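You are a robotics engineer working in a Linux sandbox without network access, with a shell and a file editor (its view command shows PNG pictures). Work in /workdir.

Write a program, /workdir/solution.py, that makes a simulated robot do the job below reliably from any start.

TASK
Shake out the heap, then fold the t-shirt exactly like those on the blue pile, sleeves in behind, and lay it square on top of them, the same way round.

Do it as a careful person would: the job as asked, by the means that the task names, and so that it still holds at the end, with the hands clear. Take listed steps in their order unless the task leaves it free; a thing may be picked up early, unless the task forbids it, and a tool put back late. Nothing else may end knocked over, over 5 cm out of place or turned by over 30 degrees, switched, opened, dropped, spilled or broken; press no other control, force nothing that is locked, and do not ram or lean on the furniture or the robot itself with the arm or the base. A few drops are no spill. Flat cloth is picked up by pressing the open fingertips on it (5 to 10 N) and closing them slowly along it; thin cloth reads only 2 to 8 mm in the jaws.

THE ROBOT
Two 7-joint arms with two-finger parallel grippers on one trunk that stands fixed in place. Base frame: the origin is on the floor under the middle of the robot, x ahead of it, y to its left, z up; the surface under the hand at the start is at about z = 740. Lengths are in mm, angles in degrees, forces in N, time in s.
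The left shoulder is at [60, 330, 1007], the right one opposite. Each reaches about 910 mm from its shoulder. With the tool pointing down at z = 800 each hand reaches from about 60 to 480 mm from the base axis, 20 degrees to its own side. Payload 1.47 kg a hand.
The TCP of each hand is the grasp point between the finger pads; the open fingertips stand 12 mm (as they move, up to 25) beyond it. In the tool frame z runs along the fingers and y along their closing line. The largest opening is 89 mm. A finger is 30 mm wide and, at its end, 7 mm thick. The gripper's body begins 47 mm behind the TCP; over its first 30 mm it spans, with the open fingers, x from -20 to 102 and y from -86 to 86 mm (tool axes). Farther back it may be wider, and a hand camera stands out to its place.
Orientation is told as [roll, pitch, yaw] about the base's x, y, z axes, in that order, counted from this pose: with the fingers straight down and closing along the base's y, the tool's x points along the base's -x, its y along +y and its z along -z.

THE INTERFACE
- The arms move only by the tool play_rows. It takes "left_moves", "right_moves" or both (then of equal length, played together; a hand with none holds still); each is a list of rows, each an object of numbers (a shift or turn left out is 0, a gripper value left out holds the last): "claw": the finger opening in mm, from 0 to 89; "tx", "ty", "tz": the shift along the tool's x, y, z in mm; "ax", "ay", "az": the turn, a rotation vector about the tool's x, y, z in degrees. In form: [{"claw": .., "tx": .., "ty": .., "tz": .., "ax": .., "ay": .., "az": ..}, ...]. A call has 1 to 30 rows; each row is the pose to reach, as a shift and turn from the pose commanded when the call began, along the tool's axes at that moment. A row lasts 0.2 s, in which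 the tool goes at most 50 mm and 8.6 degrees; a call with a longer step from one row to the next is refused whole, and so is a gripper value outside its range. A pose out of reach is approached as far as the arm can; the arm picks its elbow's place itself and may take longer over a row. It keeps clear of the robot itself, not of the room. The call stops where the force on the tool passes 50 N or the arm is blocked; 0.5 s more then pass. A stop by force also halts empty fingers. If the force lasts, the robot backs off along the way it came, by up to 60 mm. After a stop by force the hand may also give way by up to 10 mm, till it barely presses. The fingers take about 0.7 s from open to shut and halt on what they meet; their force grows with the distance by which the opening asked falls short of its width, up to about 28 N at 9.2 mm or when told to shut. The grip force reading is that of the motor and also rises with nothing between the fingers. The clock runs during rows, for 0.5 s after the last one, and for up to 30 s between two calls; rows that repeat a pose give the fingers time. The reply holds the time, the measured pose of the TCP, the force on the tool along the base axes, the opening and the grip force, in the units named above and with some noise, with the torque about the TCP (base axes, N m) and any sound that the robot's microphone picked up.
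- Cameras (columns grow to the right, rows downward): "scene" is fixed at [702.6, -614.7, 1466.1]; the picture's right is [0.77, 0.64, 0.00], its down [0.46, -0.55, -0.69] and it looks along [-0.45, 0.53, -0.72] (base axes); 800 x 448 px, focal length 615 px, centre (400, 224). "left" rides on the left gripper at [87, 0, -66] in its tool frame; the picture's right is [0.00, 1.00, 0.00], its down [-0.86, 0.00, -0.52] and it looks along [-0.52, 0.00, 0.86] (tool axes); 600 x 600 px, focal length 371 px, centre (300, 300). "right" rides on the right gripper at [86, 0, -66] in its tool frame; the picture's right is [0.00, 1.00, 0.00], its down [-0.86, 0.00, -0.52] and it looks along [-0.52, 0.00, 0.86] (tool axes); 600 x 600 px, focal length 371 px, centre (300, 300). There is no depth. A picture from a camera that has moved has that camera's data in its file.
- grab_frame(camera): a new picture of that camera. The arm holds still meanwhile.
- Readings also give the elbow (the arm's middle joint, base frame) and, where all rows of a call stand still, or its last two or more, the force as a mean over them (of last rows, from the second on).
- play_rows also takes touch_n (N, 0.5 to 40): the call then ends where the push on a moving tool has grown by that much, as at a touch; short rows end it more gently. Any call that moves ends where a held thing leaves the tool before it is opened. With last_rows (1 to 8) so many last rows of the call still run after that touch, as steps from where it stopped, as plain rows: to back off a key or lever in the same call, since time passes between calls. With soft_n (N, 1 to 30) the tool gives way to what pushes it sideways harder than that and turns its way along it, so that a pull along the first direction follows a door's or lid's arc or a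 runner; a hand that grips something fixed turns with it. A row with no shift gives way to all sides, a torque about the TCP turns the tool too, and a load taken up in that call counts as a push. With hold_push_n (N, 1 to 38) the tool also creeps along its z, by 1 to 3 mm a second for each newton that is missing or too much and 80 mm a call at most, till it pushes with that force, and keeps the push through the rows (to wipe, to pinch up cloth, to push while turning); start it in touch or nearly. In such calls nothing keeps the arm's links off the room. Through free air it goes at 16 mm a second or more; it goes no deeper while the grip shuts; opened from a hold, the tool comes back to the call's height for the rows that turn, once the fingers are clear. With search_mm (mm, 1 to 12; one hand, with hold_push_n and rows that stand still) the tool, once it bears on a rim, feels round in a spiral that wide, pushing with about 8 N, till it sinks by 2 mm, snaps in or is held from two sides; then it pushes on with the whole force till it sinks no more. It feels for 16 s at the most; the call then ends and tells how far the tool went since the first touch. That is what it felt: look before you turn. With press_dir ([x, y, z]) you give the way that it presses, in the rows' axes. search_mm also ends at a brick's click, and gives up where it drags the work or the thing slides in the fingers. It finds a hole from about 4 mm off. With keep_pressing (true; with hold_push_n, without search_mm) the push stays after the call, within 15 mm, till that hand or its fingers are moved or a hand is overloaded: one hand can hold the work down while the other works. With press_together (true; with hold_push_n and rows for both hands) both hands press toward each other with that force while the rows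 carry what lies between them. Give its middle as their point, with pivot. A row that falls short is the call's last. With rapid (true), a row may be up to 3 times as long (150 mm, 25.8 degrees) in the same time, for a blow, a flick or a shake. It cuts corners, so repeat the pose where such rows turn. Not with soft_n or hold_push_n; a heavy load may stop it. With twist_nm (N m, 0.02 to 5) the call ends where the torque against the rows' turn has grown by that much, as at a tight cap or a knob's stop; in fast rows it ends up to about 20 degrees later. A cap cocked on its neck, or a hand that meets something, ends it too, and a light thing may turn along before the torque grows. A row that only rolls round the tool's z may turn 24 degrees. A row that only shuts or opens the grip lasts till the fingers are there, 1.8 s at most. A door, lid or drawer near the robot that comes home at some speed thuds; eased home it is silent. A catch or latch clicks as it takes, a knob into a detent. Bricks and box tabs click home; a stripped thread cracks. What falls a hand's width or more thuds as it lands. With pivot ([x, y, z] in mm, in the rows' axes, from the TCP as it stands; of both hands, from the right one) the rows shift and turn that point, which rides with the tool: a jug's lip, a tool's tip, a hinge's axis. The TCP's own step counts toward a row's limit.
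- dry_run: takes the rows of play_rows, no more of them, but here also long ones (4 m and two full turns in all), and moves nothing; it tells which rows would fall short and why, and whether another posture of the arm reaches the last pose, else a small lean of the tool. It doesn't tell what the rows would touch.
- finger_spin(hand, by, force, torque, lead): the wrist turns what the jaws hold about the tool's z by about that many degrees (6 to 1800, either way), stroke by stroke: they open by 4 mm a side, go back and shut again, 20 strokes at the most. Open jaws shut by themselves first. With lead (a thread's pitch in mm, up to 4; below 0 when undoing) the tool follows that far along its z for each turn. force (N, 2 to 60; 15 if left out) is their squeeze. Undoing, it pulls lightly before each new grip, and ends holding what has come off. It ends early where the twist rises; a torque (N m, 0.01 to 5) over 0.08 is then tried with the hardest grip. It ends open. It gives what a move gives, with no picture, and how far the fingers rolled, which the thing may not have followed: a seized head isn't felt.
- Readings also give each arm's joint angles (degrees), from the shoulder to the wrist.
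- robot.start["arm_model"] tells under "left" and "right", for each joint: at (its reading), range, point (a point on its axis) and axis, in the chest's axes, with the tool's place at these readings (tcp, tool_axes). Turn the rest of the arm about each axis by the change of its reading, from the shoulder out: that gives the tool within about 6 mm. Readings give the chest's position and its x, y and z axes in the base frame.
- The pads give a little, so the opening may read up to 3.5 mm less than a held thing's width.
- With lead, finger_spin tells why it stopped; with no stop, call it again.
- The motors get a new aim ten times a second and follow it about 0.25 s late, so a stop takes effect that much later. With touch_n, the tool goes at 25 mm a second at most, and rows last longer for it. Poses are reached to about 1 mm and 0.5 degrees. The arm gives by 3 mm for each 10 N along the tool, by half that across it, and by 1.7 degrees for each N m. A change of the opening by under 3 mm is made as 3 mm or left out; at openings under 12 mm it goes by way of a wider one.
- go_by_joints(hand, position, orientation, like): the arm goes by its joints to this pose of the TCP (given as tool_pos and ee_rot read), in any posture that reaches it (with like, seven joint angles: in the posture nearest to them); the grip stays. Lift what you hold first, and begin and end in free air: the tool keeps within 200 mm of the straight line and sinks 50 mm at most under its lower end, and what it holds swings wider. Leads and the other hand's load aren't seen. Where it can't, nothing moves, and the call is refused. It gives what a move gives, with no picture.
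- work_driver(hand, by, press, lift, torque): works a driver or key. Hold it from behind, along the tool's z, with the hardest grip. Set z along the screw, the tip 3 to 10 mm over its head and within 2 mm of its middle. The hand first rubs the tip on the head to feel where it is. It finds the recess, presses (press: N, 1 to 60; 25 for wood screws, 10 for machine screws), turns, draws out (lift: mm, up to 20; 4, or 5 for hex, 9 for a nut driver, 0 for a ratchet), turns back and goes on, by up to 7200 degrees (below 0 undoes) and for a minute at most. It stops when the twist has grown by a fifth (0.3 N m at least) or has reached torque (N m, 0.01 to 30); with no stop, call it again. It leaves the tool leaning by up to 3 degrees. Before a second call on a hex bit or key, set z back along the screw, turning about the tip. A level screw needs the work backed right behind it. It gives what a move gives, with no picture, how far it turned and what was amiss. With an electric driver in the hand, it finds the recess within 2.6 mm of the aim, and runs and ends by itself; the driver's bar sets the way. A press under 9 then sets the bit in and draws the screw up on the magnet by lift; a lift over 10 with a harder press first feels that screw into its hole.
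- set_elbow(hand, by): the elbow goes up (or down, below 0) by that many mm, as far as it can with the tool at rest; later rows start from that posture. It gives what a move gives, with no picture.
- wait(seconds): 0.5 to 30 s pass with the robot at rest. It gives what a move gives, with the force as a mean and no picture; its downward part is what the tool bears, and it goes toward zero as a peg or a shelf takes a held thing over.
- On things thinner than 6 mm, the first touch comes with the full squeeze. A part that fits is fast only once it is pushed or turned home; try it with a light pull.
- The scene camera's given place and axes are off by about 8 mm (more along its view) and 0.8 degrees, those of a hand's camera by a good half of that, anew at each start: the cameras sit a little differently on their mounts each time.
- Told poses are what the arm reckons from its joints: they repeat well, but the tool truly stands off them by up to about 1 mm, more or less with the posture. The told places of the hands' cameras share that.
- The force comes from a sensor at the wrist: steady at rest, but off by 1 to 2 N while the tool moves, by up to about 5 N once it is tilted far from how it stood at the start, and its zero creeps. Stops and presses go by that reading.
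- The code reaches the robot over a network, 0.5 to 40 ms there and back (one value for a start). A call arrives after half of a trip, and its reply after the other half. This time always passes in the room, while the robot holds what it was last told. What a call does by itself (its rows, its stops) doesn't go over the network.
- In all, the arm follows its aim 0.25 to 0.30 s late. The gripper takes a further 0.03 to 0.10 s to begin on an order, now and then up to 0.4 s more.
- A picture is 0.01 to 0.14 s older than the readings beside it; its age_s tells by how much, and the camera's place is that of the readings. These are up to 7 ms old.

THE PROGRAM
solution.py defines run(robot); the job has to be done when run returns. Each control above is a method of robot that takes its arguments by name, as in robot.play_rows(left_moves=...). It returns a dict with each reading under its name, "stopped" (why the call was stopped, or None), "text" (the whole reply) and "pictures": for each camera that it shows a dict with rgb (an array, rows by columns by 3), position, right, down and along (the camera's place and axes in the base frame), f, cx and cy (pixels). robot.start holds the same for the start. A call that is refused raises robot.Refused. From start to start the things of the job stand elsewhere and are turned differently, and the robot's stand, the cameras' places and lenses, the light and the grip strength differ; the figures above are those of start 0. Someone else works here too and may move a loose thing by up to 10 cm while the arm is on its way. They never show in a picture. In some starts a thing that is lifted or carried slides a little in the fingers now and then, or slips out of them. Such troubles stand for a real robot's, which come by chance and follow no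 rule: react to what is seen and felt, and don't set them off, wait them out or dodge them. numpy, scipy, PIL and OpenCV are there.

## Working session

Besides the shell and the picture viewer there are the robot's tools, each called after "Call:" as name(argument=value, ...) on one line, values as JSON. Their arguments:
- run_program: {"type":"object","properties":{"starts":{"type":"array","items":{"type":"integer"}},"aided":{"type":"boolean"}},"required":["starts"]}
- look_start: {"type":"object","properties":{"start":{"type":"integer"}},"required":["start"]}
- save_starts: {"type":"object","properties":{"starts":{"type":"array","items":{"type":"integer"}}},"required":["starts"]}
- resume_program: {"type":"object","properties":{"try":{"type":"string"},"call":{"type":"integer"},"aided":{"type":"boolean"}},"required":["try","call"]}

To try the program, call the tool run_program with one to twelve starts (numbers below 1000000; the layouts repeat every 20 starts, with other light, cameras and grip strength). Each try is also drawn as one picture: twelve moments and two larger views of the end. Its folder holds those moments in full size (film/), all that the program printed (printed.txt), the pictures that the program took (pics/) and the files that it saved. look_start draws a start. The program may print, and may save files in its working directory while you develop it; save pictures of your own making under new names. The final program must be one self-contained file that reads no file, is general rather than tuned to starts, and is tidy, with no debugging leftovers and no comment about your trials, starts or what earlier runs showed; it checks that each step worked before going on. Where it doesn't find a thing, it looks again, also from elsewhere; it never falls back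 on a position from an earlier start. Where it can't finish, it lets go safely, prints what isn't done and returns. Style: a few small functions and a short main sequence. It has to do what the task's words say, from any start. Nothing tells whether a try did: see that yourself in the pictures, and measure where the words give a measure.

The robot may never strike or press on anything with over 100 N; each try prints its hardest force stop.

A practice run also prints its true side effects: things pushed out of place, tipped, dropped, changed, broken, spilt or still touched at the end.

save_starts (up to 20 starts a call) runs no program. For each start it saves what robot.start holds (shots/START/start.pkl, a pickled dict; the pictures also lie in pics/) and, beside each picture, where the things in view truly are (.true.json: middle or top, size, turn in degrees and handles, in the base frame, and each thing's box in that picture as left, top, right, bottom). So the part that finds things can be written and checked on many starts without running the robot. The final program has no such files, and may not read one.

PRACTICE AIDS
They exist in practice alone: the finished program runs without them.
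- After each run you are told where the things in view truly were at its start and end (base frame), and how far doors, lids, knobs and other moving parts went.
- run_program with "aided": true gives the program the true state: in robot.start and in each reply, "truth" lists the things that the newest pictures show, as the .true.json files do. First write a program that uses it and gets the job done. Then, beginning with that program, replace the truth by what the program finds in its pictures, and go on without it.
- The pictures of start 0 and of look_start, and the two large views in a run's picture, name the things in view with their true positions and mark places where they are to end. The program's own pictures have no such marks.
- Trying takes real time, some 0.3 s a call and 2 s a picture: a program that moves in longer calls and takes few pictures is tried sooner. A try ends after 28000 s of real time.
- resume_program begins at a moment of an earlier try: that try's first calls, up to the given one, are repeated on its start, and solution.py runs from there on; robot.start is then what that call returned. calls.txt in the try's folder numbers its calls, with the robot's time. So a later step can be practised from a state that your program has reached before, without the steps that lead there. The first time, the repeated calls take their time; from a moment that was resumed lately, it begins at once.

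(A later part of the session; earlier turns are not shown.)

View /tmp/m.png

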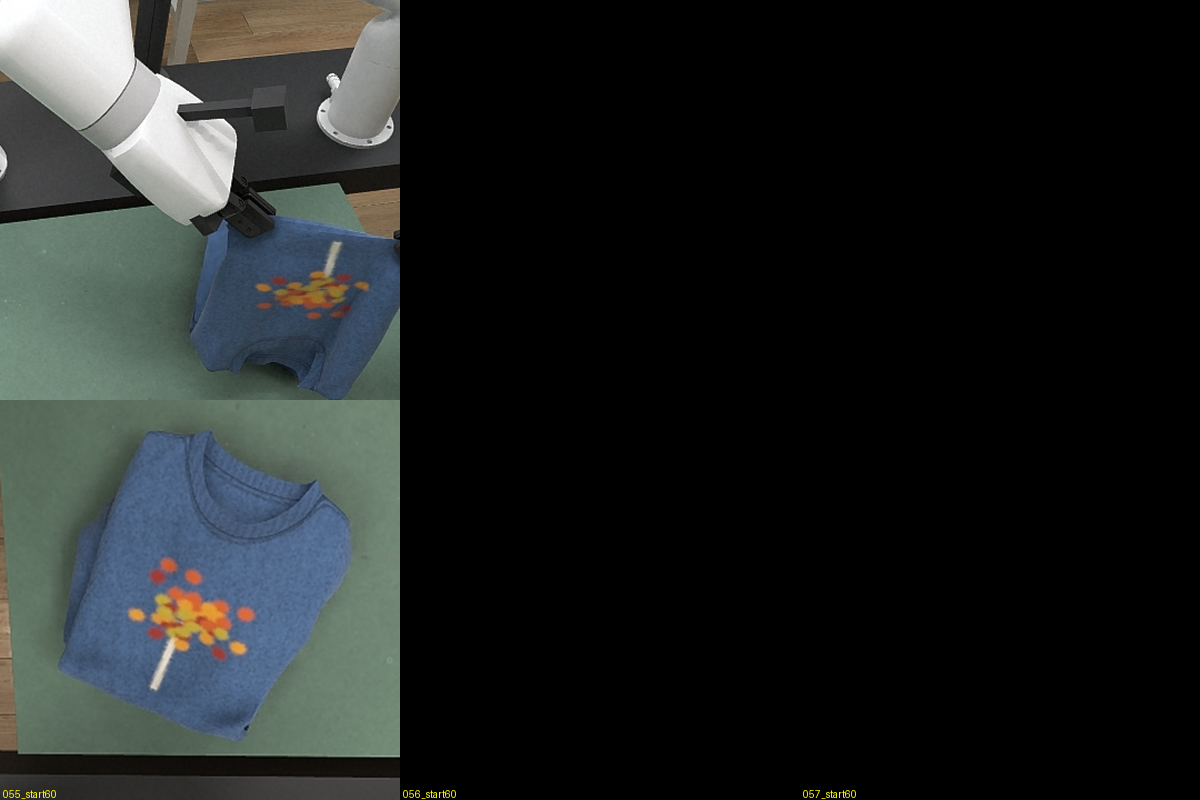

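```bash
cd /workdir; for r in 056 057; do tail -32 runs/${r}_start60/log.txt | grep -v "^  " | cut -c1-280; done
```

```text
#2 [498s 446]  claw89  | r [408, -116, 566] F[-0.3, -0.5, -0.8] w88.8 g0 j[-21, -12, 46, 67, 0, 103, 26]
#3 look [[[240.0, -168.0, 742.0], [251.0, -211.0, 744.0], [578.0, -266.0, 741.0], [548.0, -244.0, 745.0]], [660.0, -216.0, 742.0], 0.49, 769.0]
pile? [451.64, -196.16] 176.63 [170.18, 419.51] 0.93
pile? [370.65, 55.03] -24.66 [179.77, 219.76] 0.9
#4 [501s 449]  claw89  | l [380, 251, 339] F[-0.1, 0.1, 0.2] w88.8 g0 j[49, -40, -23, 128, -18, 80, 16]
#5 [501s 450]  claw89  | r [400, -209, 565] F[-1.0, -0.3, -0.9] w88.8 g0 j[-20, -23, 26, 79, 8, 101, 9]
#6 look [[[240.0, -168.0, 742.0], [251.0, -211.0, 744.0], [578.0, -266.0, 741.0], [548.0, -244.0, 745.0]], [660.0, -216.0, 742.0], 0.49, 769.0]
box [670.5, -211.07] -2.6 [178.27, 438.27] [1.25, 150.35] [[87, 89], [88, 88], [86, 85], [87, 83], [86, 81], [86, 79], [87, 74]] neck [5.0, 10.0]
#7 [504s 453]  claw54  | r [431, -243, 80] F[-0.4, -0.5, -0.3] w54.0 g0 j[13, -3, -16, 146, 48, 50, -127]
#8 [505s 457]  claw54  | l [434, -157, 82] F[-0.8, 2.5, -0.9] w53.5 g0 j[75, 29, -30, 109, 60, 39, -88]
#9 [506s 458]   | l [436, -156, 42] F[-0.6, 4.2, 1.5] w53.5 g0 j[73, 33, -27, 109, 65, 36, -94] | r [432, -242, 40] F[0.6, -4.4, -1.6] w54.0 g0 j[13, 4, -16, 145, 56, 47, -136]
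#10 [506s 459] touch_n stopped in row 1 (left hand): touch; the commanded pose now li | l [435, -156, 40] F[-0.7, 1.1, 0.0] w53.5 g0 j[72, 33, -26, 109, 65, 35, -93]
#11 [507s 460] hold_push_n press_dir claw[40, 26, 0]  | l [435, -156, 37] F[-0.4, 1.4, 1.1] w0.0 g23 j[72, 33, -26, 108, 65, 35, -94]
#12 [512s 463] touch_n stopped in row 2 (right hand): touch; the commanded pose now l | r [432, -242, 3] F[-0.2, -0.6, 2.1] w54.0 g0 j[12, 11, -14, 144, 63, 44, -143]
#13 [548s 470] hold_push_n press_dir claw[40, 26, 0]  | r [432, -242, 5] F[0.2, -0.3, 5.6] w7.1 g7 j[12, 11, -14, 144, 63, 44, -143]
#14 [556s 471]  claw0  | l [434, -155, 35] F[-0.2, 0.1, -0.1] w0.0 g23 j[72, 34, -26, 108, 65, 35, -93] | r [432, -242, 5] F[0.1, -0.3, 5.5] w7.1 g8 j[12, 11, -14, 144, 63, 44, -143]
#15 [566s 473]  claw36  | l [435, -155, 35] F[-0.4, 0.0, -0.1] w35.9 g0 j[72, 34, -26, 108, 65, 35, -93] | r [432, -243, 6] F[0.0, -0.3, 0.5] w35.9 g0 j[12, 11, -14, 144, 62, 44, -143]
#16 [569s 474]   | l [436, -132, 120] F[-0.2, 0.2, 0.1] w35.9 g0 j[75, 21, -31, 112, 52, 40, -84] | r [429, -271, 83] F[0.0, -0.2, -0.1] w35.9 g0 j[9, -3, -18, 145, 46, 52, -129]
Traceback (most recent call last):
<run_path>.Missed: the fingers did not get hold of the shirt

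#1 [2s 445]  claw89  | l [300, 520, 339] F[-0.2, -0.1, 0.0] w88.8 g0 j[22, -56, -34, 129, -32, 91, 26]
#2 [3s 446]  claw89  | r [408, -116, 566] F[-0.3, -0.5, -0.8] w88.8 g0 j[-21, -12, 46, 67, 0, 103, 26]
#3 look [[[240.0, -168.0, 742.0], [251.0, -211.0, 744.0], [578.0, -266.0, 741.0], [548.0, -244.0, 745.0]], [660.0, -216.0, 742.0], 0.49, 769.0]
pile? [451.71, -194.05] 175.91 [170.0, 420.93] 0.93
pile? [370.82, 54.99] -24.44 [180.25, 219.81] 0.9
#4 [5s 448]  claw89  | l [380, 250, 339] F[0.0, 0.2, -0.2] w88.8 g0 j[48, -40, -22, 128, -17, 80, 16]
#5 [5s 449]  claw89  | r [400, -210, 564] F[-0.3, 0.0, -1.0] w88.8 g0 j[-20, -23, 26, 79, 8, 101, 9]
#6 look [[[240.0, -168.0, 742.0], [251.0, -211.0, 744.0], [578.0, -266.0, 741.0], [548.0, -244.0, 745.0]], [660.0, -216.0, 742.0], 0.49, 769.0]
box [670.42, -211.88] -2.56 [177.64, 438.19] [0.83, 150.18] [[88, 89], [87, 87], [87, 84], [88, 83], [87, 80], [87, 78], [86, 73]] neck [5.0, 10.0]
#7 [7s 453]  claw54  | r [431, -232, 80] F[-0.3, 0.3, -0.2] w54.0 g0 j[13, -3, -15, 146, 50, 49, -127]
#8 [9s 456]  claw54  | l [438, -161, 87] F[-1.3, 13.0, 8.2] w53.5 g0 j[72, 28, -27, 109, 62, 37, -90]
#9 [9s 457]   | l [439, -161, 46] F[-4.1, 25.2, 17.5] w53.5 g0 j[69, 32, -23, 109, 68, 33, -96] | r [432, -238, 38] F[4.2, -25.2, -18.2] w54.0 g0 j[13, 5, -15, 145, 58, 47, -137]
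#10 [10s 458] touch_n stopped in row 1 (left hand): touch; the commanded pose now li | l [438, -161, 39] F[-0.7, 0.4, -0.1] w53.5 g0 j[68, 32, -21, 109, 69, 33, -98]
#11 [11s 460] hold_push_n press_dir claw[40, 26, 0]  | l [439, -160, 35] F[-0.2, 0.2, 0.0] w0.0 g22 j[68, 33, -21, 109, 68, 33, -96]
#12 [13s 461] touch_n stopped in row 1 (right hand): touch (hand on the other arm);  | r [431, -237, 24] F[0.1, -0.8, -0.4] w54.0 g0 j[12, 8, -14, 145, 61, 46, -140]
#13 [17s 463] hold_push_n press_dir claw[40, 26, 0]  | r [431, -237, 19] F[0.0, -0.1, -0.4] w0.0 g23 j[12, 8, -14, 145, 61, 46, -140]
#14 [19s 464]  claw36  | l [439, -159, 35] F[-0.2, 0.1, -0.1] w35.9 g0 j[68, 33, -21, 109, 68, 33, -96] | r [432, -237, 19] F[-0.1, -0.2, -0.5] w35.9 g0 j[12, 9, -14, 145, 61, 46, -140]
#15 [21s 465]   | l [439, -133, 118] F[-0.4, 0.1, -0.1] w35.9 g0 j[70, 20, -26, 114, 55, 37, -87] | r [430, -266, 98] F[-0.2, -0.4, -0.2] w35.9 g0 j[9, -5, -18, 145, 45, 54, -127]
Traceback (most recent call last):
<run_path>.Missed: the fingers did not get hold of the shirt
```

```bash
cd /workdir; sed -n 1,140p dev/src_044/f_fold.py | grep -v "#dbg"; for r in $(seq 33 51); do echo "0$r $(head -1 runs/0${r}_start*/log.txt | cut -c1-170 | grep '^{')"; grep -hE "^(SNAP|RESULT)" runs/0${r}_start*/log.txt | cut -c1-220 | sed 's/\.0//g' | head -3; done
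```

```text
# ---------------------------------------------------------------- folding and stacking

def arch(frame, start, end, R, rise):
    """Poses that carry a pinched (u, v) over to another, where they end that much higher."""
    start, end = np.array(start, float), np.array(end, float)
    return [tips(frame.xy(start + (end - start) * (1 - np.cos(t)) / 2), rise * t / np.pi + 0.4 * distances(start, end) * np.sin(t), R)
            for t in np.linspace(0, np.pi, 9)[1:]]


def tuck_sleeve(arms, scene, frame, U, side):
    """Turn a sleeve over onto the back, so that the side has a straight edge."""
    u = extent(U, side, 70, 180)
    v = np.clip(U[side * U[:, 0] > u - 25, 1].mean(), 110, 135)
    u -= 18 + max(frame.xy([side * (u - 18), v])[1] - (scene.left - 22), 0)
    start, end = (side * u, v), (side * (BODY - 52), v)
    R = pinch_aim("right", frame.xy(start), frame.collar - 180)
    arms.pinch({"right": (frame.xy(start), R)}, 32)
    arms.move({"right": arch(frame, start, end, R, 14)}, step=20)
    arms.let_go(["right"], 24)


def pull_needed(scene, frame, width):
    """How far the shirt has to come to the left for the left hand to reach what it holds later."""
    room = scene.left - width / 2 - 25 - frame.xy([0, 108])[1]
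    pull = 0
    while pull < room and distances(frame.xy([[pull - 180, 108], [pull + 40, 408]]), SHOULDER["left"][:2]).max() > 820:
        pull += 5
    return pull


def fold_side(arms, scene, guess, side, width):
    """Fold the left (1) or right (-1) side with its sleeve over onto the back; returns the shirt's frame."""
    for tucks in range(3):
        mask, _ = scene.shirt(scene.left - guess.origin[1])
        frame, misfit = fit_outline(mask, guess) if side > 0 else fit_left_fold(mask, guess, width)
        U = frame.uv(PLACES[mask])
        if misfit > 20 or abs(extent(U, side, 240, 300) - BODY) > 25:
            raise Mishap("the shirt does not lie straight for folding")
        if extent(U, side, 70, 180) < BODY + 20 or tucks == 2:
            break
        tuck_sleeve(arms, scene, frame, U, side)
    v = length_at(U, side * (BODY - 30)) - 20
    hem, sleeve = (extent(U, side, v - 18, v + 7) - 8, v), (extent(U, side, 100, 130) - 16, 114)
    grasps = {"left": hem, "right": sleeve} if side > 0 else {"left": sleeve, "right": hem}
    # What the fingers gather up at the hem is lost to the flap, while the sleeve's bulk pushes the fold outward.
    lines = {hand: width / 2 + (16 if grasps[hand] is hem else -8) for hand in HANDS}
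    pulled = Frame(frame.xy([pull_needed(scene, frame, width) if side > 0 else 0, 0]), frame.collar)
    goals, ways = {}, {}
    for hand, (u, v) in grasps.items():
        start, end = (side * u, v), (side * (2 * lines[hand] - u), v)
        if hand == "left":
            far = max(frame.xy(start), pulled.xy(end), key=lambda xy: distances(xy, SHOULDER[hand][:2]))
            R = pinch_aim(hand, far, outward(hand, far), 30 * (side < 0))
        else:
            R = pinch_aim(hand, frame.xy(start), frame.collar - 180)
        h = 0.8 * (u - lines[hand]) + 5
        taut = (side * (u - h * h / 200), v)  # where the cloth, rising to the hand, just reaches
        goals[hand] = frame.xy(start), R
        ways[hand] = [tips(frame.xy(taut), h, R), tips(pulled.xy(taut), h, R)] + arch(pulled, start, end, R, 10 if grasps[hand] is hem else 17)[3:]
    arms.pinch(goals, 28)
    arms.move(ways, step=20)
    arms.check_hold(HANDS)
    arms.let_go(HANDS, 28)
    return pulled


def folded_box(scene, size, h):
    """The frame and size of the partly folded shirt, which has to be about as large as given."""
    mask, _ = scene.shirt(130, h)
    frame, found = box_of(mask, 180)
    U = frame.uv(PLACES[mask])
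    if np.abs(found - size).max() > 35:
        raise Mishap("a fold did not come out at the size of those on the pile")
    return frame, U, found[1] / 2


def end_corners(U, end, inside):
    """The (u, v) at which the hands hold the two corners of the folded shirt's far end."""
    return {hand: (side * (extent(U, side, end - 45, end - 15) - 16), end - inside) for hand, side in zip(HANDS, (1, -1))}


def fold_half(arms, scene, size):
    """Carry the hem over toward the collar, so far that the shirt is as long as those on the pile."""
    frame, U, end = folded_box(scene, (size[0], LENGTH), 8)
    corners = end_corners(U, end, 10)
    R = {hand: pinch_aim(hand, frame.xy(corners[hand]), frame.collar + 90 * side, 30) for hand, side in zip(HANDS, (1, -1))}
    arms.pinch({hand: (frame.xy(corners[hand]), R[hand]) for hand in HANDS}, 40)
    way = 2 * (2 * end - 30 - size[1])
    arms.move({hand: [tips(frame.xy([u, v - way / 8]), way / 6, R[hand])] + arch(frame, (u, v), (u, v - way), R[hand], 24)[2:]
               for hand, (u, v) in corners.items()}, step=25)
    arms.check_hold(HANDS)
    arms.let_go(HANDS, 30)


def stack(arms, scene, size):
    """Lift the folded shirt by its fold and lay it, collar first and front up, on the pile."""
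    arms.park("left", tips((300, 520), 340, ori(30, 10)))
    scene.find_pile([(408, min(scene.pile.origin[1] - 170, -40)), (408, -150), (408, -20)])
    frame, U, end = folded_box(scene, size, 14)
    places = end_corners(U, end, 11)
    pile, top, hang, stop = scene.pile, scene.top, 2 * end - 15, end - 25
    roll = np.clip((pile.origin[1] - 30) / 7, -5, 15)
    tools = side_by_side(frame.collar - 180, 0, roll)
    arms.pinch({hand: (frame.xy(places[hand]), tools[hand]) for hand in HANDS}, 44)

    def lifting(v, h):
        return {hand: tips(frame.xy([places[hand][0], v]), h, tools[hand]) for hand in HANDS}

    def laying(v, h, lean=0):
        return {hand: tips(pile.xy([-places[hand][0], v]), top + h, R) for hand, R in side_by_side(pile.collar, lean, roll).items()}

    first = stop - 14 - hang
    up = [lifting(end - 11 - hang * (1 - np.cos(t)), hang * np.sin(t)) for t in np.radians([30, 60, 85])]
    arms.move_both(up + [lifting(end - hang, top + hang + 40), laying(first, hang + 40)], step=25)
    arms.check_hold(HANDS)
    arms.move_both([laying(first, hang + 5), laying(stop - 30, V["h"] + 5, 8), laying(stop, V["h"], 8)], step=20)
    arms.check_hold(HANDS)
    away = [laying(stop + k * V["back"] / 6, V["h"], 8 - k * V["back"] / 30) for k in range(1, 7)]
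    arms.play({hand: [pair[hand] for pair in away] for hand in HANDS}, V["claws"])
    arms.let_go(HANDS, V["claws"][-1])
    arms.move_both([laying(0, 170)], slack=100)


def check_stack(arms, scene):
    """Seen from above, nothing may stand out from the pile, and the print has to lie along its middle."""
    arms.park("left", tips((300, 520), 340, ori(30, 10)))
    pic = scene.look((scene.pile.origin[0] - 20, min(scene.pile.origin[1], 80)), 420, ori(0, 20))
    view = plan_view(pic, scene.top + 12)
    near = max(blobs(cloth_mask(view, scene.colour)), key=lambda patch: np.sum(patch & scene.pile_mask))
    cloth = near & ~ndi.binary_dilation(scene.pile_mask, iterations=4)
    beyond = (abs(scene.pile.uv(PLACES[cloth])) - scene.size / 2).max(initial=0)
    printed = scene.pile.uv(PLACES[print_mask(plan_view(pic, scene.top + 25)) & near])
    if beyond > 25 or len(printed) < 300 or abs(printed[:, 0].mean()) > 25:
        raise Mishap("the shirt does not lie square on the pile")
033 
034 
035 
RESULT {'corners': [[71, 90], [101, -94], [-112, -95], [-90, 99]], 'neck': [-5, -116], 'own': [[-103, -75], [54, -44], [14, -60], [-41, -43]], 'top': 833, 'est': [[-0, -2], 0]}
036 {'open': 32, 'H': 150, 'h': 18, 'loss': 4, 'inset': 12, 'slope': 1, 'taut': 2, 'stop': 1}
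037 {'open': 40, 'H': 110, 'h': 18, 'loss': 4, 'inset': 5, 'slope': 1, 'taut': 2, 'stop': 1}
038 {'open': 44, 'H': 140, 'h': 18, 'loss': 0, 'inset': 18, 'slope': 0.8, 'taut': 2, 'stop': 1}
039 {'open': 32, 'H': 160, 'h': 18, 'loss': 14, 'inset': 12, 'slope': 1, 'taut': 2, 'dv': 0, 'side': 16, 'wide': 44, 'spread': 4, 'stop_at': 20, 'hs': 24, 'lean': 8, 'back': 
RESULT {'corners': [[92, 113], [105, -96], [-95, -95], [-98, 106]], 'neck': [20, -106], 'own': [[-75, -56], [101, -65], [17, -32], [-33, -26]], 'top': 818, 'est': [[-0, -2], 0]}
040 {'open': 32, 'H': 160, 'h': 18, 'loss': 14, 'inset': 12, 'slope': 1, 'taut': 2, 'dv': 0, 'side': 10, 'wide': 32, 'spread': 3, 'stop_at': 20, 'hs': 18, 'lean': 8, 'back': 
RESULT {'corners': [[98, 108], [104, -97], [-95, -103], [-94, 107]], 'neck': [17, -108], 'own': [[-113, -68], [94, -62], [20, -48], [-61, -39]], 'top': 816, 'est': [[-0, -2], 0]}
041 {'open': 32, 'H': 160, 'h': 18, 'loss': 14, 'inset': 12, 'slope': 1, 'taut': 2, 'dv': 0, 'side': 22, 'wide': 54, 'spread': 8, 'stop_at': 20, 'hs': 24, 'lean': 16, 'back':
042 {'open': 32, 'H': 160, 'h': 18, 'loss': 14, 'inset': 12, 'slope': 1, 'taut': 2, 'dv': 0, 'side': 22, 'wide': 54, 'spread': 8, 'stop_at': 20, 'hs': 24, 'lean': 8, 'back': 
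SNAP half 79.71 [[-87, 7, -168], [74, 11, -188], [8, 6, -138], [-36, 17, -138]]
SNAP half 79.15 [[-84, 15, -168], [70, 16, -187], [7, 5, -137], [-32, 16, -138]]
SNAP half 80.35 [[-84, -2, -170], [78, 7, -188], [13, 12, -139], [-37, 14, -139]]
043 {'open': 32, 'H': 160, 'h': 18, 'loss': 14, 'inset': 12, 'slope': 1, 'taut': 2, 'dv': 0, 'side': 32, 'wide': 54, 'spread': 7, 'stop_at': 20, 'hs': 24, 'lean': 8, 'back': 
SNAP half 68.26 [[-82, 19, -164], [86, 20, -187], [8, 9, -130], [-33, 25, -137]]
SNAP half 69.35 [[-86, -121, -18], [87, -143, -16], [16, -113, -20], [-26, -112, -13]]
RESULT {'corners': [[89, 109], [112, -86], [-93, -93], [-84, 119]], 'neck': [20, -103], 'own': [[-86, -31], [86, -52], [16, -21], [-27, -22]], 'top': 821, 'est': [[-0, -2], 0]}
044 {'open': 32, 'H': 160, 'h': 18, 'loss': 14, 'inset': 12, 'slope': 1, 'taut': 2, 'dv': 0, 'side': 22, 'wide': 72, 'spread': 8, 'stop_at': 20, 'hs': 24, 'lean': 8, 'back': 
SNAP half 80.29 [[-99, 4, -156], [93, 7, -182], [12, 8, -123], [-27, 16, -129]]
SNAP half 79.93 [[-104, -138, -25], [95, -156, -13], [10, -113, -9], [-27, -101, -10]]
RESULT {'corners': [[92, 127], [113, -75], [-91, -83], [-92, 126]], 'neck': [15, -88], 'own': [[-105, -46], [93, -62], [9, -19], [-28, -8]], 'top': 816, 'est': [[-0, -2], 0]}
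045 {'open': 32, 'H': [150, 115], 'loss': 12, 'slope': 1, 'lines': [[18, 12], [14, 4]], 'dv': 0, 'stop_at': 12}
SNAP half 71.43 [[-52, 27, -164], [49, 16, -174], [13, 16, -157], [-42, 13, -147]]
RESULT {'corners': [[92, 114], [106, -88], [-111, -76], [-83, 123]], 'neck': [10, -91], 'own': [[-45, -40], [62, -43], [16, -26], [-22, -40]], 'top': 821, 'est': [[-2, 0], 0]}
046 
SNAP half 75.65 [[-90, 38, -157], [66, 2, -166], [20, 19, -176], [-38, 23, -131]]
RESULT {'corners': [[-105, 105], [76, 128], [125, -78], [-81, -88]], 'neck': [21, -80], 'own': [[-101, -47], [76, -40], [10, -40], [-33, -6]], 'top': 821, 'est': [[-4, -1], -2]}
SNAP half 656 [[-66, 11, -179], [48, 13, -176], [10, 15, -175], [-18, 12, -169]]
047 {'open': 32, 'H': [150, 115], 'loss': 12, 'slope': 1, 'lines': [[18, 12], [14, 4]], 'dv': 8, 'Hh': 170, 'pull': 40, 'inset': 22, 'wide': 54, 'spread': 8, 'v': 55, 'inset2
SNAP half 79.3 [[-71, 11, -164], [75, 54, -169], [2, -2, -140], [-39, 16, -136]]
SNAP half 98.2 [[78, -79, -223], [81, 0, -4], [3, -10, -49], [-124, -21, -122]]
SNAP half 98.84 [[79, 90, -22], [83, 1, -5], [3, 47, -20], [-135, 84, -53]]
048 {'open': 32, 'H': [150, 115], 'loss': 12, 'slope': 1, 'lines': [[18, 12], [14, 4]], 'dv': 8, 'Hh': 195, 'pull': 20, 'inset': 22, 'wide': 54, 'spread': 8, 'v': 55, 'inset2
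SNAP half 79.69 [[-75, 3, -163], [91, 11, -186], [8, 3, -143], [-37, 13, -142]]
049 {'open': 32, 'H': [150, 115], 'loss': 12, 'slope': 1, 'lines': [[18, 12], [14, 4]], 'dv': 8, 'inset': 22, 'wide': 54, 'spread': 8, 'hs': 24, 'stop_at': 16, 'cup': 15, 'pr
SNAP half 79.38 [[-56, 21, -161], [80, 10, -182], [12, 9, -136], [-42, 14, -146]] [[93, 33], [109, -39], [-78, -57], [-102, 35]] [-0.8, -1.8, 0.5]
SNAP half 80.95 [[-78, 18, -163], [98, 13, -184], [23, 7, -144], [-61, 12, -149]] [[102, 39], [118, -38], [-86, -46], [-110, 46]] [-0.4, -0.9, 0]
SNAP half 78.88 [[-55, 25, -160], [61, 11, -179], [18, 18, -130], [-43, 17, -142]] [[66, 37], [105, -33], [-70, -53], [-92, 31]] [-1, -2.4, 0.3]
050 {'open': 32, 'H': [150, 115], 'loss': 5, 'slope': 1, 'lines': [[13, 16], [15, 10]], 'dv': 8, 'stop_at': 16, 'cup': 15, 'roll': 15, 'inset': 12}
SNAP half 644 [[-44, 21, -179], [39, 8, -172], [8, 12, -171], [-15, 14, -142]]
RESULT {'corners': [[82, 119], [108, -96], [-109, -85], [-80, 115]], 'neck': [0, -104], 'own': [[-53, -45], [42, -49], [12, -53], [-6, -38]], 'top': 820, 'est': [[-0, 2], 0]}
051 {'open': 32, 'H': [150, 115], 'loss': 5, 'slope': 1, 'lines': [[13, 16], [15, 10]], 'dv': 8, 'stop_at': 16, 'cup': 15, 'roll': 15, 'inset': 25}
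SNAP half 73.33 [[-71, 19, -168], [53, 19, -178], [15, 17, -169], [-28, 17, -149]]
RESULT {'corners': [[86, 116], [112, -97], [-98, -96], [-91, 110]], 'neck': [17, -104], 'own': [[-80, -42], [56, -46], [15, -48], [-17, -38]], 'top': 818, 'est': [[-1, 1], 0]}
```

```bash
cd /workdir; ls; ls dev dev/src; wc -l dev/src/*; cat /tmp/v.py
```

```text
dev
pics
runs
shots
solution.py
start0
dev:
base.py
build.py
chain.py
core.py
crop.py
harness.py
kin.py
layouts.py
lib2.py
looks.py
mont.py
off.py
ol.py
plans.py
res.py
show.py
show2.py
show3.py
src
src_026
src_031
src_032
src_044
src_053
stages.py
summ.py
u1.py
vstack.py
x1.py
x2.py
x3.py
x4.py

dev/src:
a_head.py
b_see.py
c_arms.py
d_scene.py
e_spread.py
f_fold.py
z_dbg.py
  123 dev/src/a_head.py
  117 dev/src/b_see.py
  111 dev/src/c_arms.py
  109 dev/src/d_scene.py
  144 dev/src/e_spread.py
  127 dev/src/f_fold.py
   59 dev/src/z_dbg.py
  790 total
STEPS, ATTEMPTS = 14, 1
V = dict(open=32, H=(150, 115), loss=5, slope=1, lines=((18, 22), (18, 17)), dv=8, stop_at=16, cup=17, roll=15, inset=12, lean=-8, spread=8); V["in"] = 22
```

```bash
cd /workdir; cat dev/src/a_head.py dev/src/b_see.py
```

```text
"""Shake out a heaped T-shirt, fold it like those on the pile and lay it on top of them.

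Places on the table are (x, y) in the base frame; heights (h) are those of the fingertips over the table.
"""
from contextlib import suppress
from itertools import permutations

import cv2
import numpy as np
from scipy import ndimage as ndi
from scipy.optimize import least_squares, minimize
from scipy.spatial.transform import Rotation as Rot

HANDS = ("left", "right")
SHOULDER = {"left": np.array([60.0, 330.0, 1007.0]), "right": np.array([60.0, -330.0, 1007.0])}
DOWN = np.diag([-1.0, 1.0, -1.0])
TABLE = 740.0
# Plan views of the table: the place of their first cell, their size in cells, and mm per cell.
ORIGIN, GRID, MM = np.array([150.0, -950.0]), (380, 680), 2.0
# The outline of a T-shirt lying open, as (across, down from the collar).
HALF = [(0, 12), (54, 0), (136, 45), (235, 105), (192, 182), (160, 172), (160, 428)]
OUTLINE = np.array(HALF + [(-u, v) for u, v in HALF[:0:-1]], float)
BODY, LENGTH = HALF[-1]
PRINT = 148  # from the collar to the middle of the print


class Mishap(Exception):
    """A step did not work."""


class Missed(Mishap):
    """The fingers shut on nothing; the shirt still lies as it did."""


class Askew(Mishap):
    """The shirt lies on the pile, but not neatly."""


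# ---------------------------------------------------------------- geometry

def heading(v):
    return np.degrees(np.arctan2(v[1], v[0]))


def unit(degrees):
    return np.array([np.cos(np.radians(degrees)), np.sin(np.radians(degrees))])


def wrap(angle, period=360):
    return (angle + period / 2) % period - period / 2


def distances(P, xy):
    return np.linalg.norm(P - xy, axis=-1)


class Frame:
    """Axes of a shirt on the table: u runs across it, v away from the collar, whose heading is given."""

    def __init__(self, origin, collar):
        self.origin, self.collar = np.array(origin, float), collar
        self.axes = np.array([unit(collar - 90), -unit(collar)])

    def xy(self, uv):
        return self.origin + np.asarray(uv, float) @ self.axes

    def uv(self, xy):
        return (np.asarray(xy, float) - self.origin) @ self.axes.T


def ori(toward, tilt=0, spin=0):
    """Tool axes with the fingers tilted toward a heading; the camera faces that heading plus the spin."""
    return Rot.from_euler("ZYZ", [toward, 180 - tilt, 180 - spin], degrees=True).as_matrix()


def to_tips(R):
    """From the TCP to where the shut fingertips meet the table: with their lower corner, if they tilt."""
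    return 25 * R[:, 2] - 13 * np.clip(4 * R[2, 0], -1, 1) * R[:, 0]


def tips(xy, h, R):
    """The pose that puts the fingertips h over a place."""
    return np.array([xy[0], xy[1], TABLE + h]) - to_tips(R), R


def outward(hand, xy):
    return heading(xy - SHOULDER[hand][:2])


def in_reach(hand, p, R, limit=622):
    flange = p - 247 * R[:, 2] - SHOULDER[hand]
    along = flange @ R[:, 2]
    return np.linalg.norm(flange) > 212 and np.hypot(along, np.linalg.norm(flange - along * R[:, 2]) - 76) < limit


def aim(hand, xy, h, face):
    """A pose for carrying: the camera faces the given heading, the tool tilts only as far as reach needs."""
    out = outward(hand, xy)
    for tilt in sorted(range(-30, 66, 2), key=abs):
        pose = tips(xy, h, ori(out, tilt, face - out))
        if in_reach(hand, *pose):
            return pose
    raise Mishap(f"a place is out of the {hand} hand's reach")


def pinch_aim(hand, xy, face, best_tilt=0):
    """Tool axes for pinching: both fingertips level, and facing as nearly the given way as reach allows."""
    out = outward(hand, xy)
    face = out + wrap(face - out)
    for k in np.linspace(0, 1, 6):
        for tilt in sorted(range(-24, int(31 + 15 * k), 2), key=lambda tilt: abs(tilt - best_tilt)):
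            R = ori(face + k * (out - face), tilt)
            if in_reach(hand, *tips(xy, 0, R), 628):
                return R
    raise Mishap(f"a part of the shirt is out of the {hand} hand's reach")


def side_by_side(toward, roll, tilt=32, lean=0):
    """Tool axes for two hands close together, in a V, both closing along a heading and leaning toward it."""
    turn = Rot.from_rotvec(-np.radians(lean) * np.r_[unit(toward + 90), 0]).as_matrix()
    return {"left": turn @ ori(toward - 90, tilt - roll), "right": turn @ ori(toward + 90, tilt + roll)}


# ---------------------------------------------------------------- pictures

def project(pic, P):
    d = P - pic["position"]
    depth = np.maximum(d @ pic["along"], 1e-6)
    return np.array([pic["cx"] + pic["f"] * (d @ pic["right"]) / depth, pic["cy"] + pic["f"] * (d @ pic["down"]) / depth])


def corrected(pic, error):
    """A picture's data, put right for the turn and shift of the camera on its mount."""
    axes = np.array([pic["right"], pic["down"], pic["along"]])
    right, down, along = Rot.from_rotvec(error[:3], degrees=True).as_matrix() @ axes
    return dict(pic, position=pic["position"] + error[3:6] @ axes, right=right, down=down, along=along)


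PLACES = np.moveaxis(np.indices(GRID), 0, 2) * MM + ORIGIN


def plan_view(pic, h=6.0):
    """The shares of red, green and blue on the level h, as seen from straight above; NaN where unseen."""
    u, v = project(pic, np.dstack([PLACES, np.full(GRID, TABLE + h)])).astype("f4") - 0.5
    rgb = cv2.GaussianBlur(pic["rgb"].astype("f4") + 1, (0, 0), 0.7)
    rgb = cv2.remap(rgb, u, v, cv2.INTER_LINEAR, borderValue=(np.nan,) * 3)
    total = rgb.sum(2, keepdims=True)
    return rgb / np.where(total > 45, total, np.nan)


def print_mask(view):
    return view[..., 0] - view[..., 2] > 0.25


def cloth_mask(view):
    """Where a view, in which the table is grey, is blue or shows the print."""
    printed = ndi.binary_closing(ndi.binary_dilation(print_mask(view), iterations=3), iterations=3)
    return ndi.binary_opening(ndi.binary_fill_holes((view[..., 2] - view[..., 1] > 0.085) | printed))


def marks_on(mask, view):
    """The places on a patch of cloth that are far less blue than the rest of it."""
    blueness = view[..., 2] - view[..., 0]
    return PLACES[ndi.binary_erosion(mask, iterations=3) & (blueness < np.nanmedian(blueness[mask]) / 2)]


def blobs(mask, least=1500):
    labels, _ = ndi.label(mask)
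    return [labels == k for k in np.flatnonzero(np.bincount(labels.ravel()) > least) if k]


def box_of(mask, collar):
    """The frame in the middle of a patch's tightest rectangle, near the given heading, and its size."""
    P = PLACES[mask]
    middle, _, angle = cv2.minAreaRect(P.astype("f4"))
    frame = Frame(middle, collar + wrap(angle - collar, 90))
    return frame, np.ptp(frame.uv(P), axis=0)


def tip_of(P, score):
    """A place just inside the cloth's best-scoring tip, and the heading in which that tip points."""
    end = P[score.argmax()]
    d = distances(P, end)
    return P[d < 32].mean(0), heading(end - P[d < 70].mean(0))


def find_hem(P, marks):
    """The frame in the middle of the hem and the hem's two corners, if the lower body lies spread out."""
    best, found = 0.84, None
    for down in range(0, 360, 10):
        a, b = (P[(P @ unit(down + side)).argmax()] for side in (-45, 45))
        half = np.linalg.norm(a - b) / 2
        frame = Frame((a + b) / 2, heading(b - a) + 90)
        U = frame.uv(P)
        inside = np.sum((U[:, 1] > -150) & (U[:, 1] < 8) & (abs(U[:, 0]) < half + 15)) * MM ** 2
        score = min(inside / (300 * half + 1), inside / (np.sum(U[:, 1] > -150) * MM ** 2), 1)
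        # Other edges may look much the same, but they differ in length and in where the print lies from them.
        score -= max(half - BODY + 6, 0) / 100 + max(BODY - 25 - half, 0) / 200
        score -= len(marks) > 40 and max(distances(frame.uv(marks).mean(0), [0, PRINT - LENGTH]) - 80, 0) / 500
        just_held = abs(wrap(frame.collar)) < 45  # then all of the shirt's length has to lie beyond it
        if score > best and not (just_held and ends_at(U, 0)[0] > 75 - LENGTH):
            best, found = score, (frame, [P[distances(P, corner) < 30].mean(0) for corner in (a, b)])
    log("hem", best)  #dbg
    return found if len(P) * MM ** 2 > 0.68 * 2 * BODY * LENGTH else None


def fit_outline(mask, start, least_u=-np.inf):
    """The frame that lays the shirt's outline, from least_u on, on the patch, and the misfit along its body."""
    depth = (ndi.distance_transform_edt(~mask) - ndi.distance_transform_edt(mask)) * MM
    ring = np.vstack([np.linspace(a, b, int(distances(a, b) / 8), endpoint=False)
                      for a, b in zip(OUTLINE, np.roll(OUTLINE, -1, 0))])
    ring = ring[(ring[:, 0] > least_u) & (ring[:, 1] < LENGTH - 35)]  # the hem's edge may be turned over

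    def frame(x):
        return Frame(Frame(x[:2], x[2] / 4).xy([0, -LENGTH / 2]), x[2] / 4)

    def misfit(x):
        return ndi.map_coordinates(depth, ((frame(x).xy(ring) - ORIGIN) / MM).T, order=1, mode="nearest")

    x = np.r_[start.xy([0, LENGTH / 2]), 4 * start.collar]
    for softness in (20, 6):
        simplex = x + np.vstack([np.zeros(3), 20 * np.eye(3)])
        x = minimize(lambda x: np.log1p((misfit(x) / softness) ** 2).mean(), x, method="Nelder-Mead",
                     options=dict(initial_simplex=simplex, xatol=0.3, fatol=1e-4)).x
    body = (abs(ring[:, 0]) < 110) | (ring[:, 1] > 230)
    log("fit", frame(x).origin, frame(x).collar, np.percentile(abs(misfit(x)[body]), [50, 80, 90, 95, 100]))  #dbg
    return frame(x), np.percentile(abs(misfit(x)[body]), 90)


def extent(U, side, v0, v1):
    """How far the cloth reaches to one side between two distances from the collar."""
    return (side * U[(U[:, 1] > v0) & (U[:, 1] < v1), 0]).max(initial=0)


def ends_at(U, u):
    """Where the cloth begins and ends along a line that runs down the shirt."""
    v = U[abs(U[:, 0] - u) < 8, 1]
    return v.min(initial=LENGTH), v.max(initial=0)
```

```bash
cd /workdir; cat dev/src/c_arms.py dev/src/d_scene.py
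```

```text
# ---------------------------------------------------------------- arms

class Arms:
    def __init__(self, robot):
        self.robot, self.last = robot, robot.start

    def pose(self, hand):
        turn = Rot.from_euler("xyz", self.last[hand + "_ee_rot"], degrees=True).as_matrix()
        return np.array(self.last[hand + "_tool_pos"], float), turn @ DOWN

    def tip(self, hand):
        p, R = self.pose(hand)
        return p + to_tips(R) - [0, 0, TABLE]

    def holds(self, hand):
        return 1 < self.last[hand + "_gripper_width"] < 25

    def check_hold(self, hands):
        if not all(map(self.holds, hands)):
            raise Mishap("the shirt slipped out of the fingers")

    def call(self, control, **arguments):
        try:
            self.last = control(**arguments)
        except self.robot.Refused as refusal:
            raise Mishap(f"a move was refused: {refusal}") from refusal

    def travel(self, hand, p, R):
        """Go by the joints, into the plain elbow-up posture."""
        turn = Rot.from_matrix(R @ DOWN).as_euler("xyz", degrees=True)
        self.call(self.robot.go_by_joints, hand=hand, position=p.tolist(), orientation=turn.tolist(), like=[0, 0, 0, 80, 0, 80, 0])
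        note(self, "joints", [hand])  #dbg

    def play(self, paths, claw=None, **how):
        """Play a list of poses for each hand, a row a pose, with one opening for all rows or one for each."""
        count = max(map(len, paths.values()))
        claws = np.empty((count, 0)) if claw is None else np.broadcast_to(claw, count)[:, None]
        for first in range(0, count, 30):
            moves = {}
            for hand, path in paths.items():
                p0, R0 = self.pose(hand)
                rows = [[*(p - p0) @ R0, *Rot.from_matrix(R0.T @ R).as_rotvec(degrees=True), *opening]
                        for (p, R), opening in list(zip(path, claws))[first:first + 30]]
                moves[hand + "_moves"] = [dict(zip(("tx", "ty", "tz", "ax", "ay", "az", "claw"), map(float, row))) for row in rows]
            self.call(self.robot.play_rows, **moves, **how)
            note(self, " ".join(how) + ("" if claw is None else f" claw{claw}"), list(paths))  #dbg
            if self.last["stopped"] and "touch_n" in how:
                return
            if self.last["stopped"]:
                raise Mishap(self.last["stopped"])

    def move(self, ways, step=44, slack=15, **how):
        """Move the hands together through their lists of poses, in straight lines."""
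        now = {hand: self.pose(hand) for hand in ways}
        paths = {hand: [] for hand in ways}
        for poses in zip(*ways.values()):
            goal = dict(zip(ways, poses))
            shift = {hand: goal[hand][0] - now[hand][0] for hand in ways}
            turn = {hand: Rot.from_matrix(now[hand][1].T @ goal[hand][1]).as_rotvec() for hand in ways}
            n = 1 + int(max(max(np.linalg.norm(shift[hand]) / step, np.linalg.norm(turn[hand]) / np.radians(7.3)) for hand in ways))
            for hand, (p, R) in now.items():
                paths[hand] += [(p + shift[hand] * k / n, R @ Rot.from_rotvec(turn[hand] * k / n).as_matrix()) for k in range(1, n + 1)]
            now = goal
        self.play(paths, **how)
        if "touch_n" not in how and any(distances(self.pose(hand)[0], now[hand][0]) > slack for hand in ways):
            log("SHORT", [l for l in self.last["text"].splitlines() if "short" in l], [self.last[h + "_joint angles"] for h in ways])  #dbg
            raise Mishap("a hand fell short of its aim")

    def move_both(self, poses, **how):
        self.move({hand: [pair[hand] for pair in poses] for hand in HANDS}, **how)

    def park(self, hand, pose):
        """Go to a pose in free air with open fingers, and there untwist the arm if its posture has drifted."""
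        self.move({hand: [pose]}, slack=60, claw=89)
        if abs(self.last[hand + "_joint angles"][2]) > 80:
            log("UNTWIST", hand, self.last[hand + "_joint angles"])  #dbg
            self.travel(hand, *pose)
            log("UNTWISTED", hand, self.last[hand + "_joint angles"])  #dbg

    def shift(self, shifts, **how):
        self.move({hand: [(self.pose(hand)[0] + d, self.pose(hand)[1])] for hand, d in shifts.items()}, **how)

    def grip(self, hands, claw, **how):
        self.play({hand: [self.pose(hand)] for hand in hands}, claw, **how)

    def pinch(self, goals, opening, above=40):
        """Press the open fingertips on the cloth at each hand's place, and shut them along it."""
        for hand, (xy, R) in reversed(goals.items()):
            h = above + 40 if in_reach(hand, *tips(xy, above + 40, R), 635) else above
            self.move({hand: [tips(xy, h, R)]}, claw=opening)
        self.move({hand: [tips(xy, above, R)] for hand, (xy, R) in goals.items()})
        for hand, (xy, R) in goals.items():
            self.move({hand: [tips(xy, -15, R)]}, touch_n=3)
            claws = [*range(opening - 14, 15, -14), 0]
            self.play({hand: [self.pose(hand)] * len(claws)}, claws, hold_push_n=7, press_dir=(-R[2]).tolist())
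        if any(self.last[hand + "_grasp_force"] < 15 for hand in goals):
            self.grip(goals, 0)
        if not all(map(self.holds, goals)):
            self.let_go(goals)
            raise Missed("the fingers did not get hold of the shirt")

    def shake(self, hands, times, drop=120):
        poses = {hand: self.pose(hand) for hand in hands}
        self.play({hand: ([(p - [0, 0, drop], R)] * 2 + [(p, R)] * 2) * times for hand, (p, R) in poses.items()}, rapid=True)
        self.check_hold(hands)

    def let_go(self, hands, opening=36):
        self.grip(hands, opening)
        self.shift({hand: ([0, 0, 40] - 50 * self.pose(hand)[1][:, 2]) * (self.tip(hand)[2] < 200) for hand in hands}, slack=60)


# ---------------------------------------------------------------- the table and what is on it

class Scene:
    """Finds the pile, the free part of the table and the shirt with the right hand's camera."""

    def __init__(self, arms):
        self.arms, self.error, self.colour, self.top = arms, np.zeros(6), None, 40.0
        arms.travel("left", *tips((300, 520), 340, ori(30, 10)))
        arms.travel("right", *tips((408, -150), 565, ori(0, 20)))
        self.find_pile([(408, -150), (408, -20), (408, -350)])
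        self.calibrate()
        self.find_pile_again()
        self.find_room()

    def look(self, xy, h=565, R=ori(0, 20)):
        """A picture from over a place, with its colours so balanced that the table is grey."""
        self.arms.park("right", tips(xy, h, R))
        pic = corrected(self.arms.robot.grab_frame(camera="right")["pictures"]["right"], self.error)
        if self.colour is None:
            self.colour = 3 * np.nanmedian(plan_view(pic)[60:280], axis=(0, 1))
        keep(pic, h)  #dbg
        return dict(pic, rgb=pic["rgb"] / self.colour)

    def find_pile(self, viewpoints):
        """The pile is the squarest blue patch of a folded shirt's size that has a print on top."""
        for xy in viewpoints:
            pic = self.look(xy)
            top, foot = plan_view(pic, self.top), plan_view(pic, 0)
            best = 0.72
            for patch in blobs(cloth_mask(top) & cloth_mask(foot)):
                printed = PLACES[patch & print_mask(top)]
                if len(printed) > 300 and not np.isnan(top[ndi.binary_dilation(patch, iterations=3)]).any():
                    frame, size = box_of(patch, heading(PLACES[patch].mean(0) - printed.mean(0)))
                    fill = patch.sum() * MM ** 2 / size.prod()
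                    log("pile?", frame.origin, frame.collar, size, fill)  #dbg
                    if fill > best and 150 < size.min() and size.max() < 300:
                        best, self.pile, self.size, self.pile_mask = fill, frame, size + 10, patch
                        self.printed = frame.uv(printed)
            if best > 0.72:
                return
        raise Mishap("the pile was not found")

    def find_pile_again(self):
        self.arms.park("left", tips((300, 520), 340, ori(30, 10)))
        self.find_pile([(408, min(self.pile.origin[1] - 170, -40)), (408, -150), (408, -20)])

    def calibrate(self):
        """Find how the camera sits on its mount, and the pile's height, from several views of its print."""
        middle, views = self.pile.origin, []
        near = np.array([middle[0] - 20, min(middle[1], 80)])
        for face, tilt, h, dy in ((-40, 25, 300, 0), (40, 25, 300, 0), (120, 25, 300, -50), (40, 10, 450, -100)):
            pic = self.look(near + [0, dy], h, ori(face, tilt))
            printed = PLACES[print_mask(plan_view(pic, self.top)) & (distances(PLACES, middle) < 115)]
            if len(printed) > 300:
                views.append((pic, project(pic, np.r_[printed.mean(0), TABLE + self.top]), len(printed)))
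        whole = 0.85 * max((area for _, _, area in views), default=0)
        views = [(pic, pixel) for pic, pixel, area in views if area > whole]

        def misfit(x):
            errors = [(project(corrected(pic, x), x[6:]) - pixel) / 0.4 for pic, pixel in views]
            return np.r_[np.ravel(errors), x[:3] / 0.5, x[3:6] / 5]

        if len(views) >= 3:
            fit = least_squares(misfit, np.r_[np.zeros(6), middle, TABLE + self.top])
            log("calibration", len(views), fit.x, fit.cost)  #dbg
            if fit.cost < 25:
                self.error, self.top = fit.x[:6], fit.x[8] - TABLE

    def find_room(self):
        """The table's near edge, and how far it is free to the left and to the right of the heap."""
        x, y = np.moveaxis(PLACES, 2, 0)
        self.left = y[self.pile_mask].min() - 18
        view = plan_view(self.look((408, min(self.left - 280, -300))), 0)
        bare = distances(view, 1 / 3) < 0.035
        self.edge = x[:, 0][np.argmax(bare[:, (y[0] < self.left) & (y[0] > self.left - 500)].mean(1) > 0.5)]
        other = ~bare & ~np.isnan(view[..., 0]) & (x > self.edge + 20) & (x < self.edge + 590)
        self.right = self.left - 850
        cloth = blobs(cloth_mask(view) & (y < self.left) & (y > self.left - 600))
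        for thing in blobs(ndi.binary_opening(other & ~ndi.binary_dilation(sum(cloth, np.zeros(GRID)), iterations=12), iterations=2), 150):
            if y[thing].mean() > self.left - 300:
                self.left = min(self.left, y[thing].min())
            else:
                self.right = max(self.right, y[thing].max())
        # The hands lay things down no closer to the robot, and no further to the left, than they reach with ease.
        self.near, self.left = max(self.edge + 60, 272), min(self.left, -62)
        log("room", self.edge, self.left, self.right)  #dbg

    def shirt(self, aside=270, h=6):
        """The patch that the shirt covers on the level h, and the places where its print shows."""
        self.arms.park("left", tips((380, self.left + 330), 340, ori(-15, 10)))
        room = (PLACES[..., 0] > self.edge - 20) & (PLACES[..., 1] > self.right + 10)
        for dy in (aside, 150, 450):
            view = plan_view(self.look((self.near + 128, min(self.left - dy, -140))), h)
            patches = sorted(blobs(cloth_mask(view) & room), key=lambda patch: np.sum(patch & ~self.pile_mask))
            for patch in patches[:-1]:
                if (patch & self.pile_mask).any():
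                    self.pile_mask, self.left = patch, min(self.left, PLACES[patch][:, 1].min())
            rest = blobs(patches[-1] & ~ndi.binary_dilation(self.pile_mask, iterations=5)) if patches else []
            if rest:
                mask = max(rest, key=np.sum)
                return mask, marks_on(mask, view)
        raise Mishap("the shirt was not found")

    def free(self, P):
        """Those of the places at which the fingers have room."""
        room = (P[:, 0] > self.edge + 12) & (P[:, 1] < self.left - 20)
        return P[room] if room.sum() > 500 else P
```

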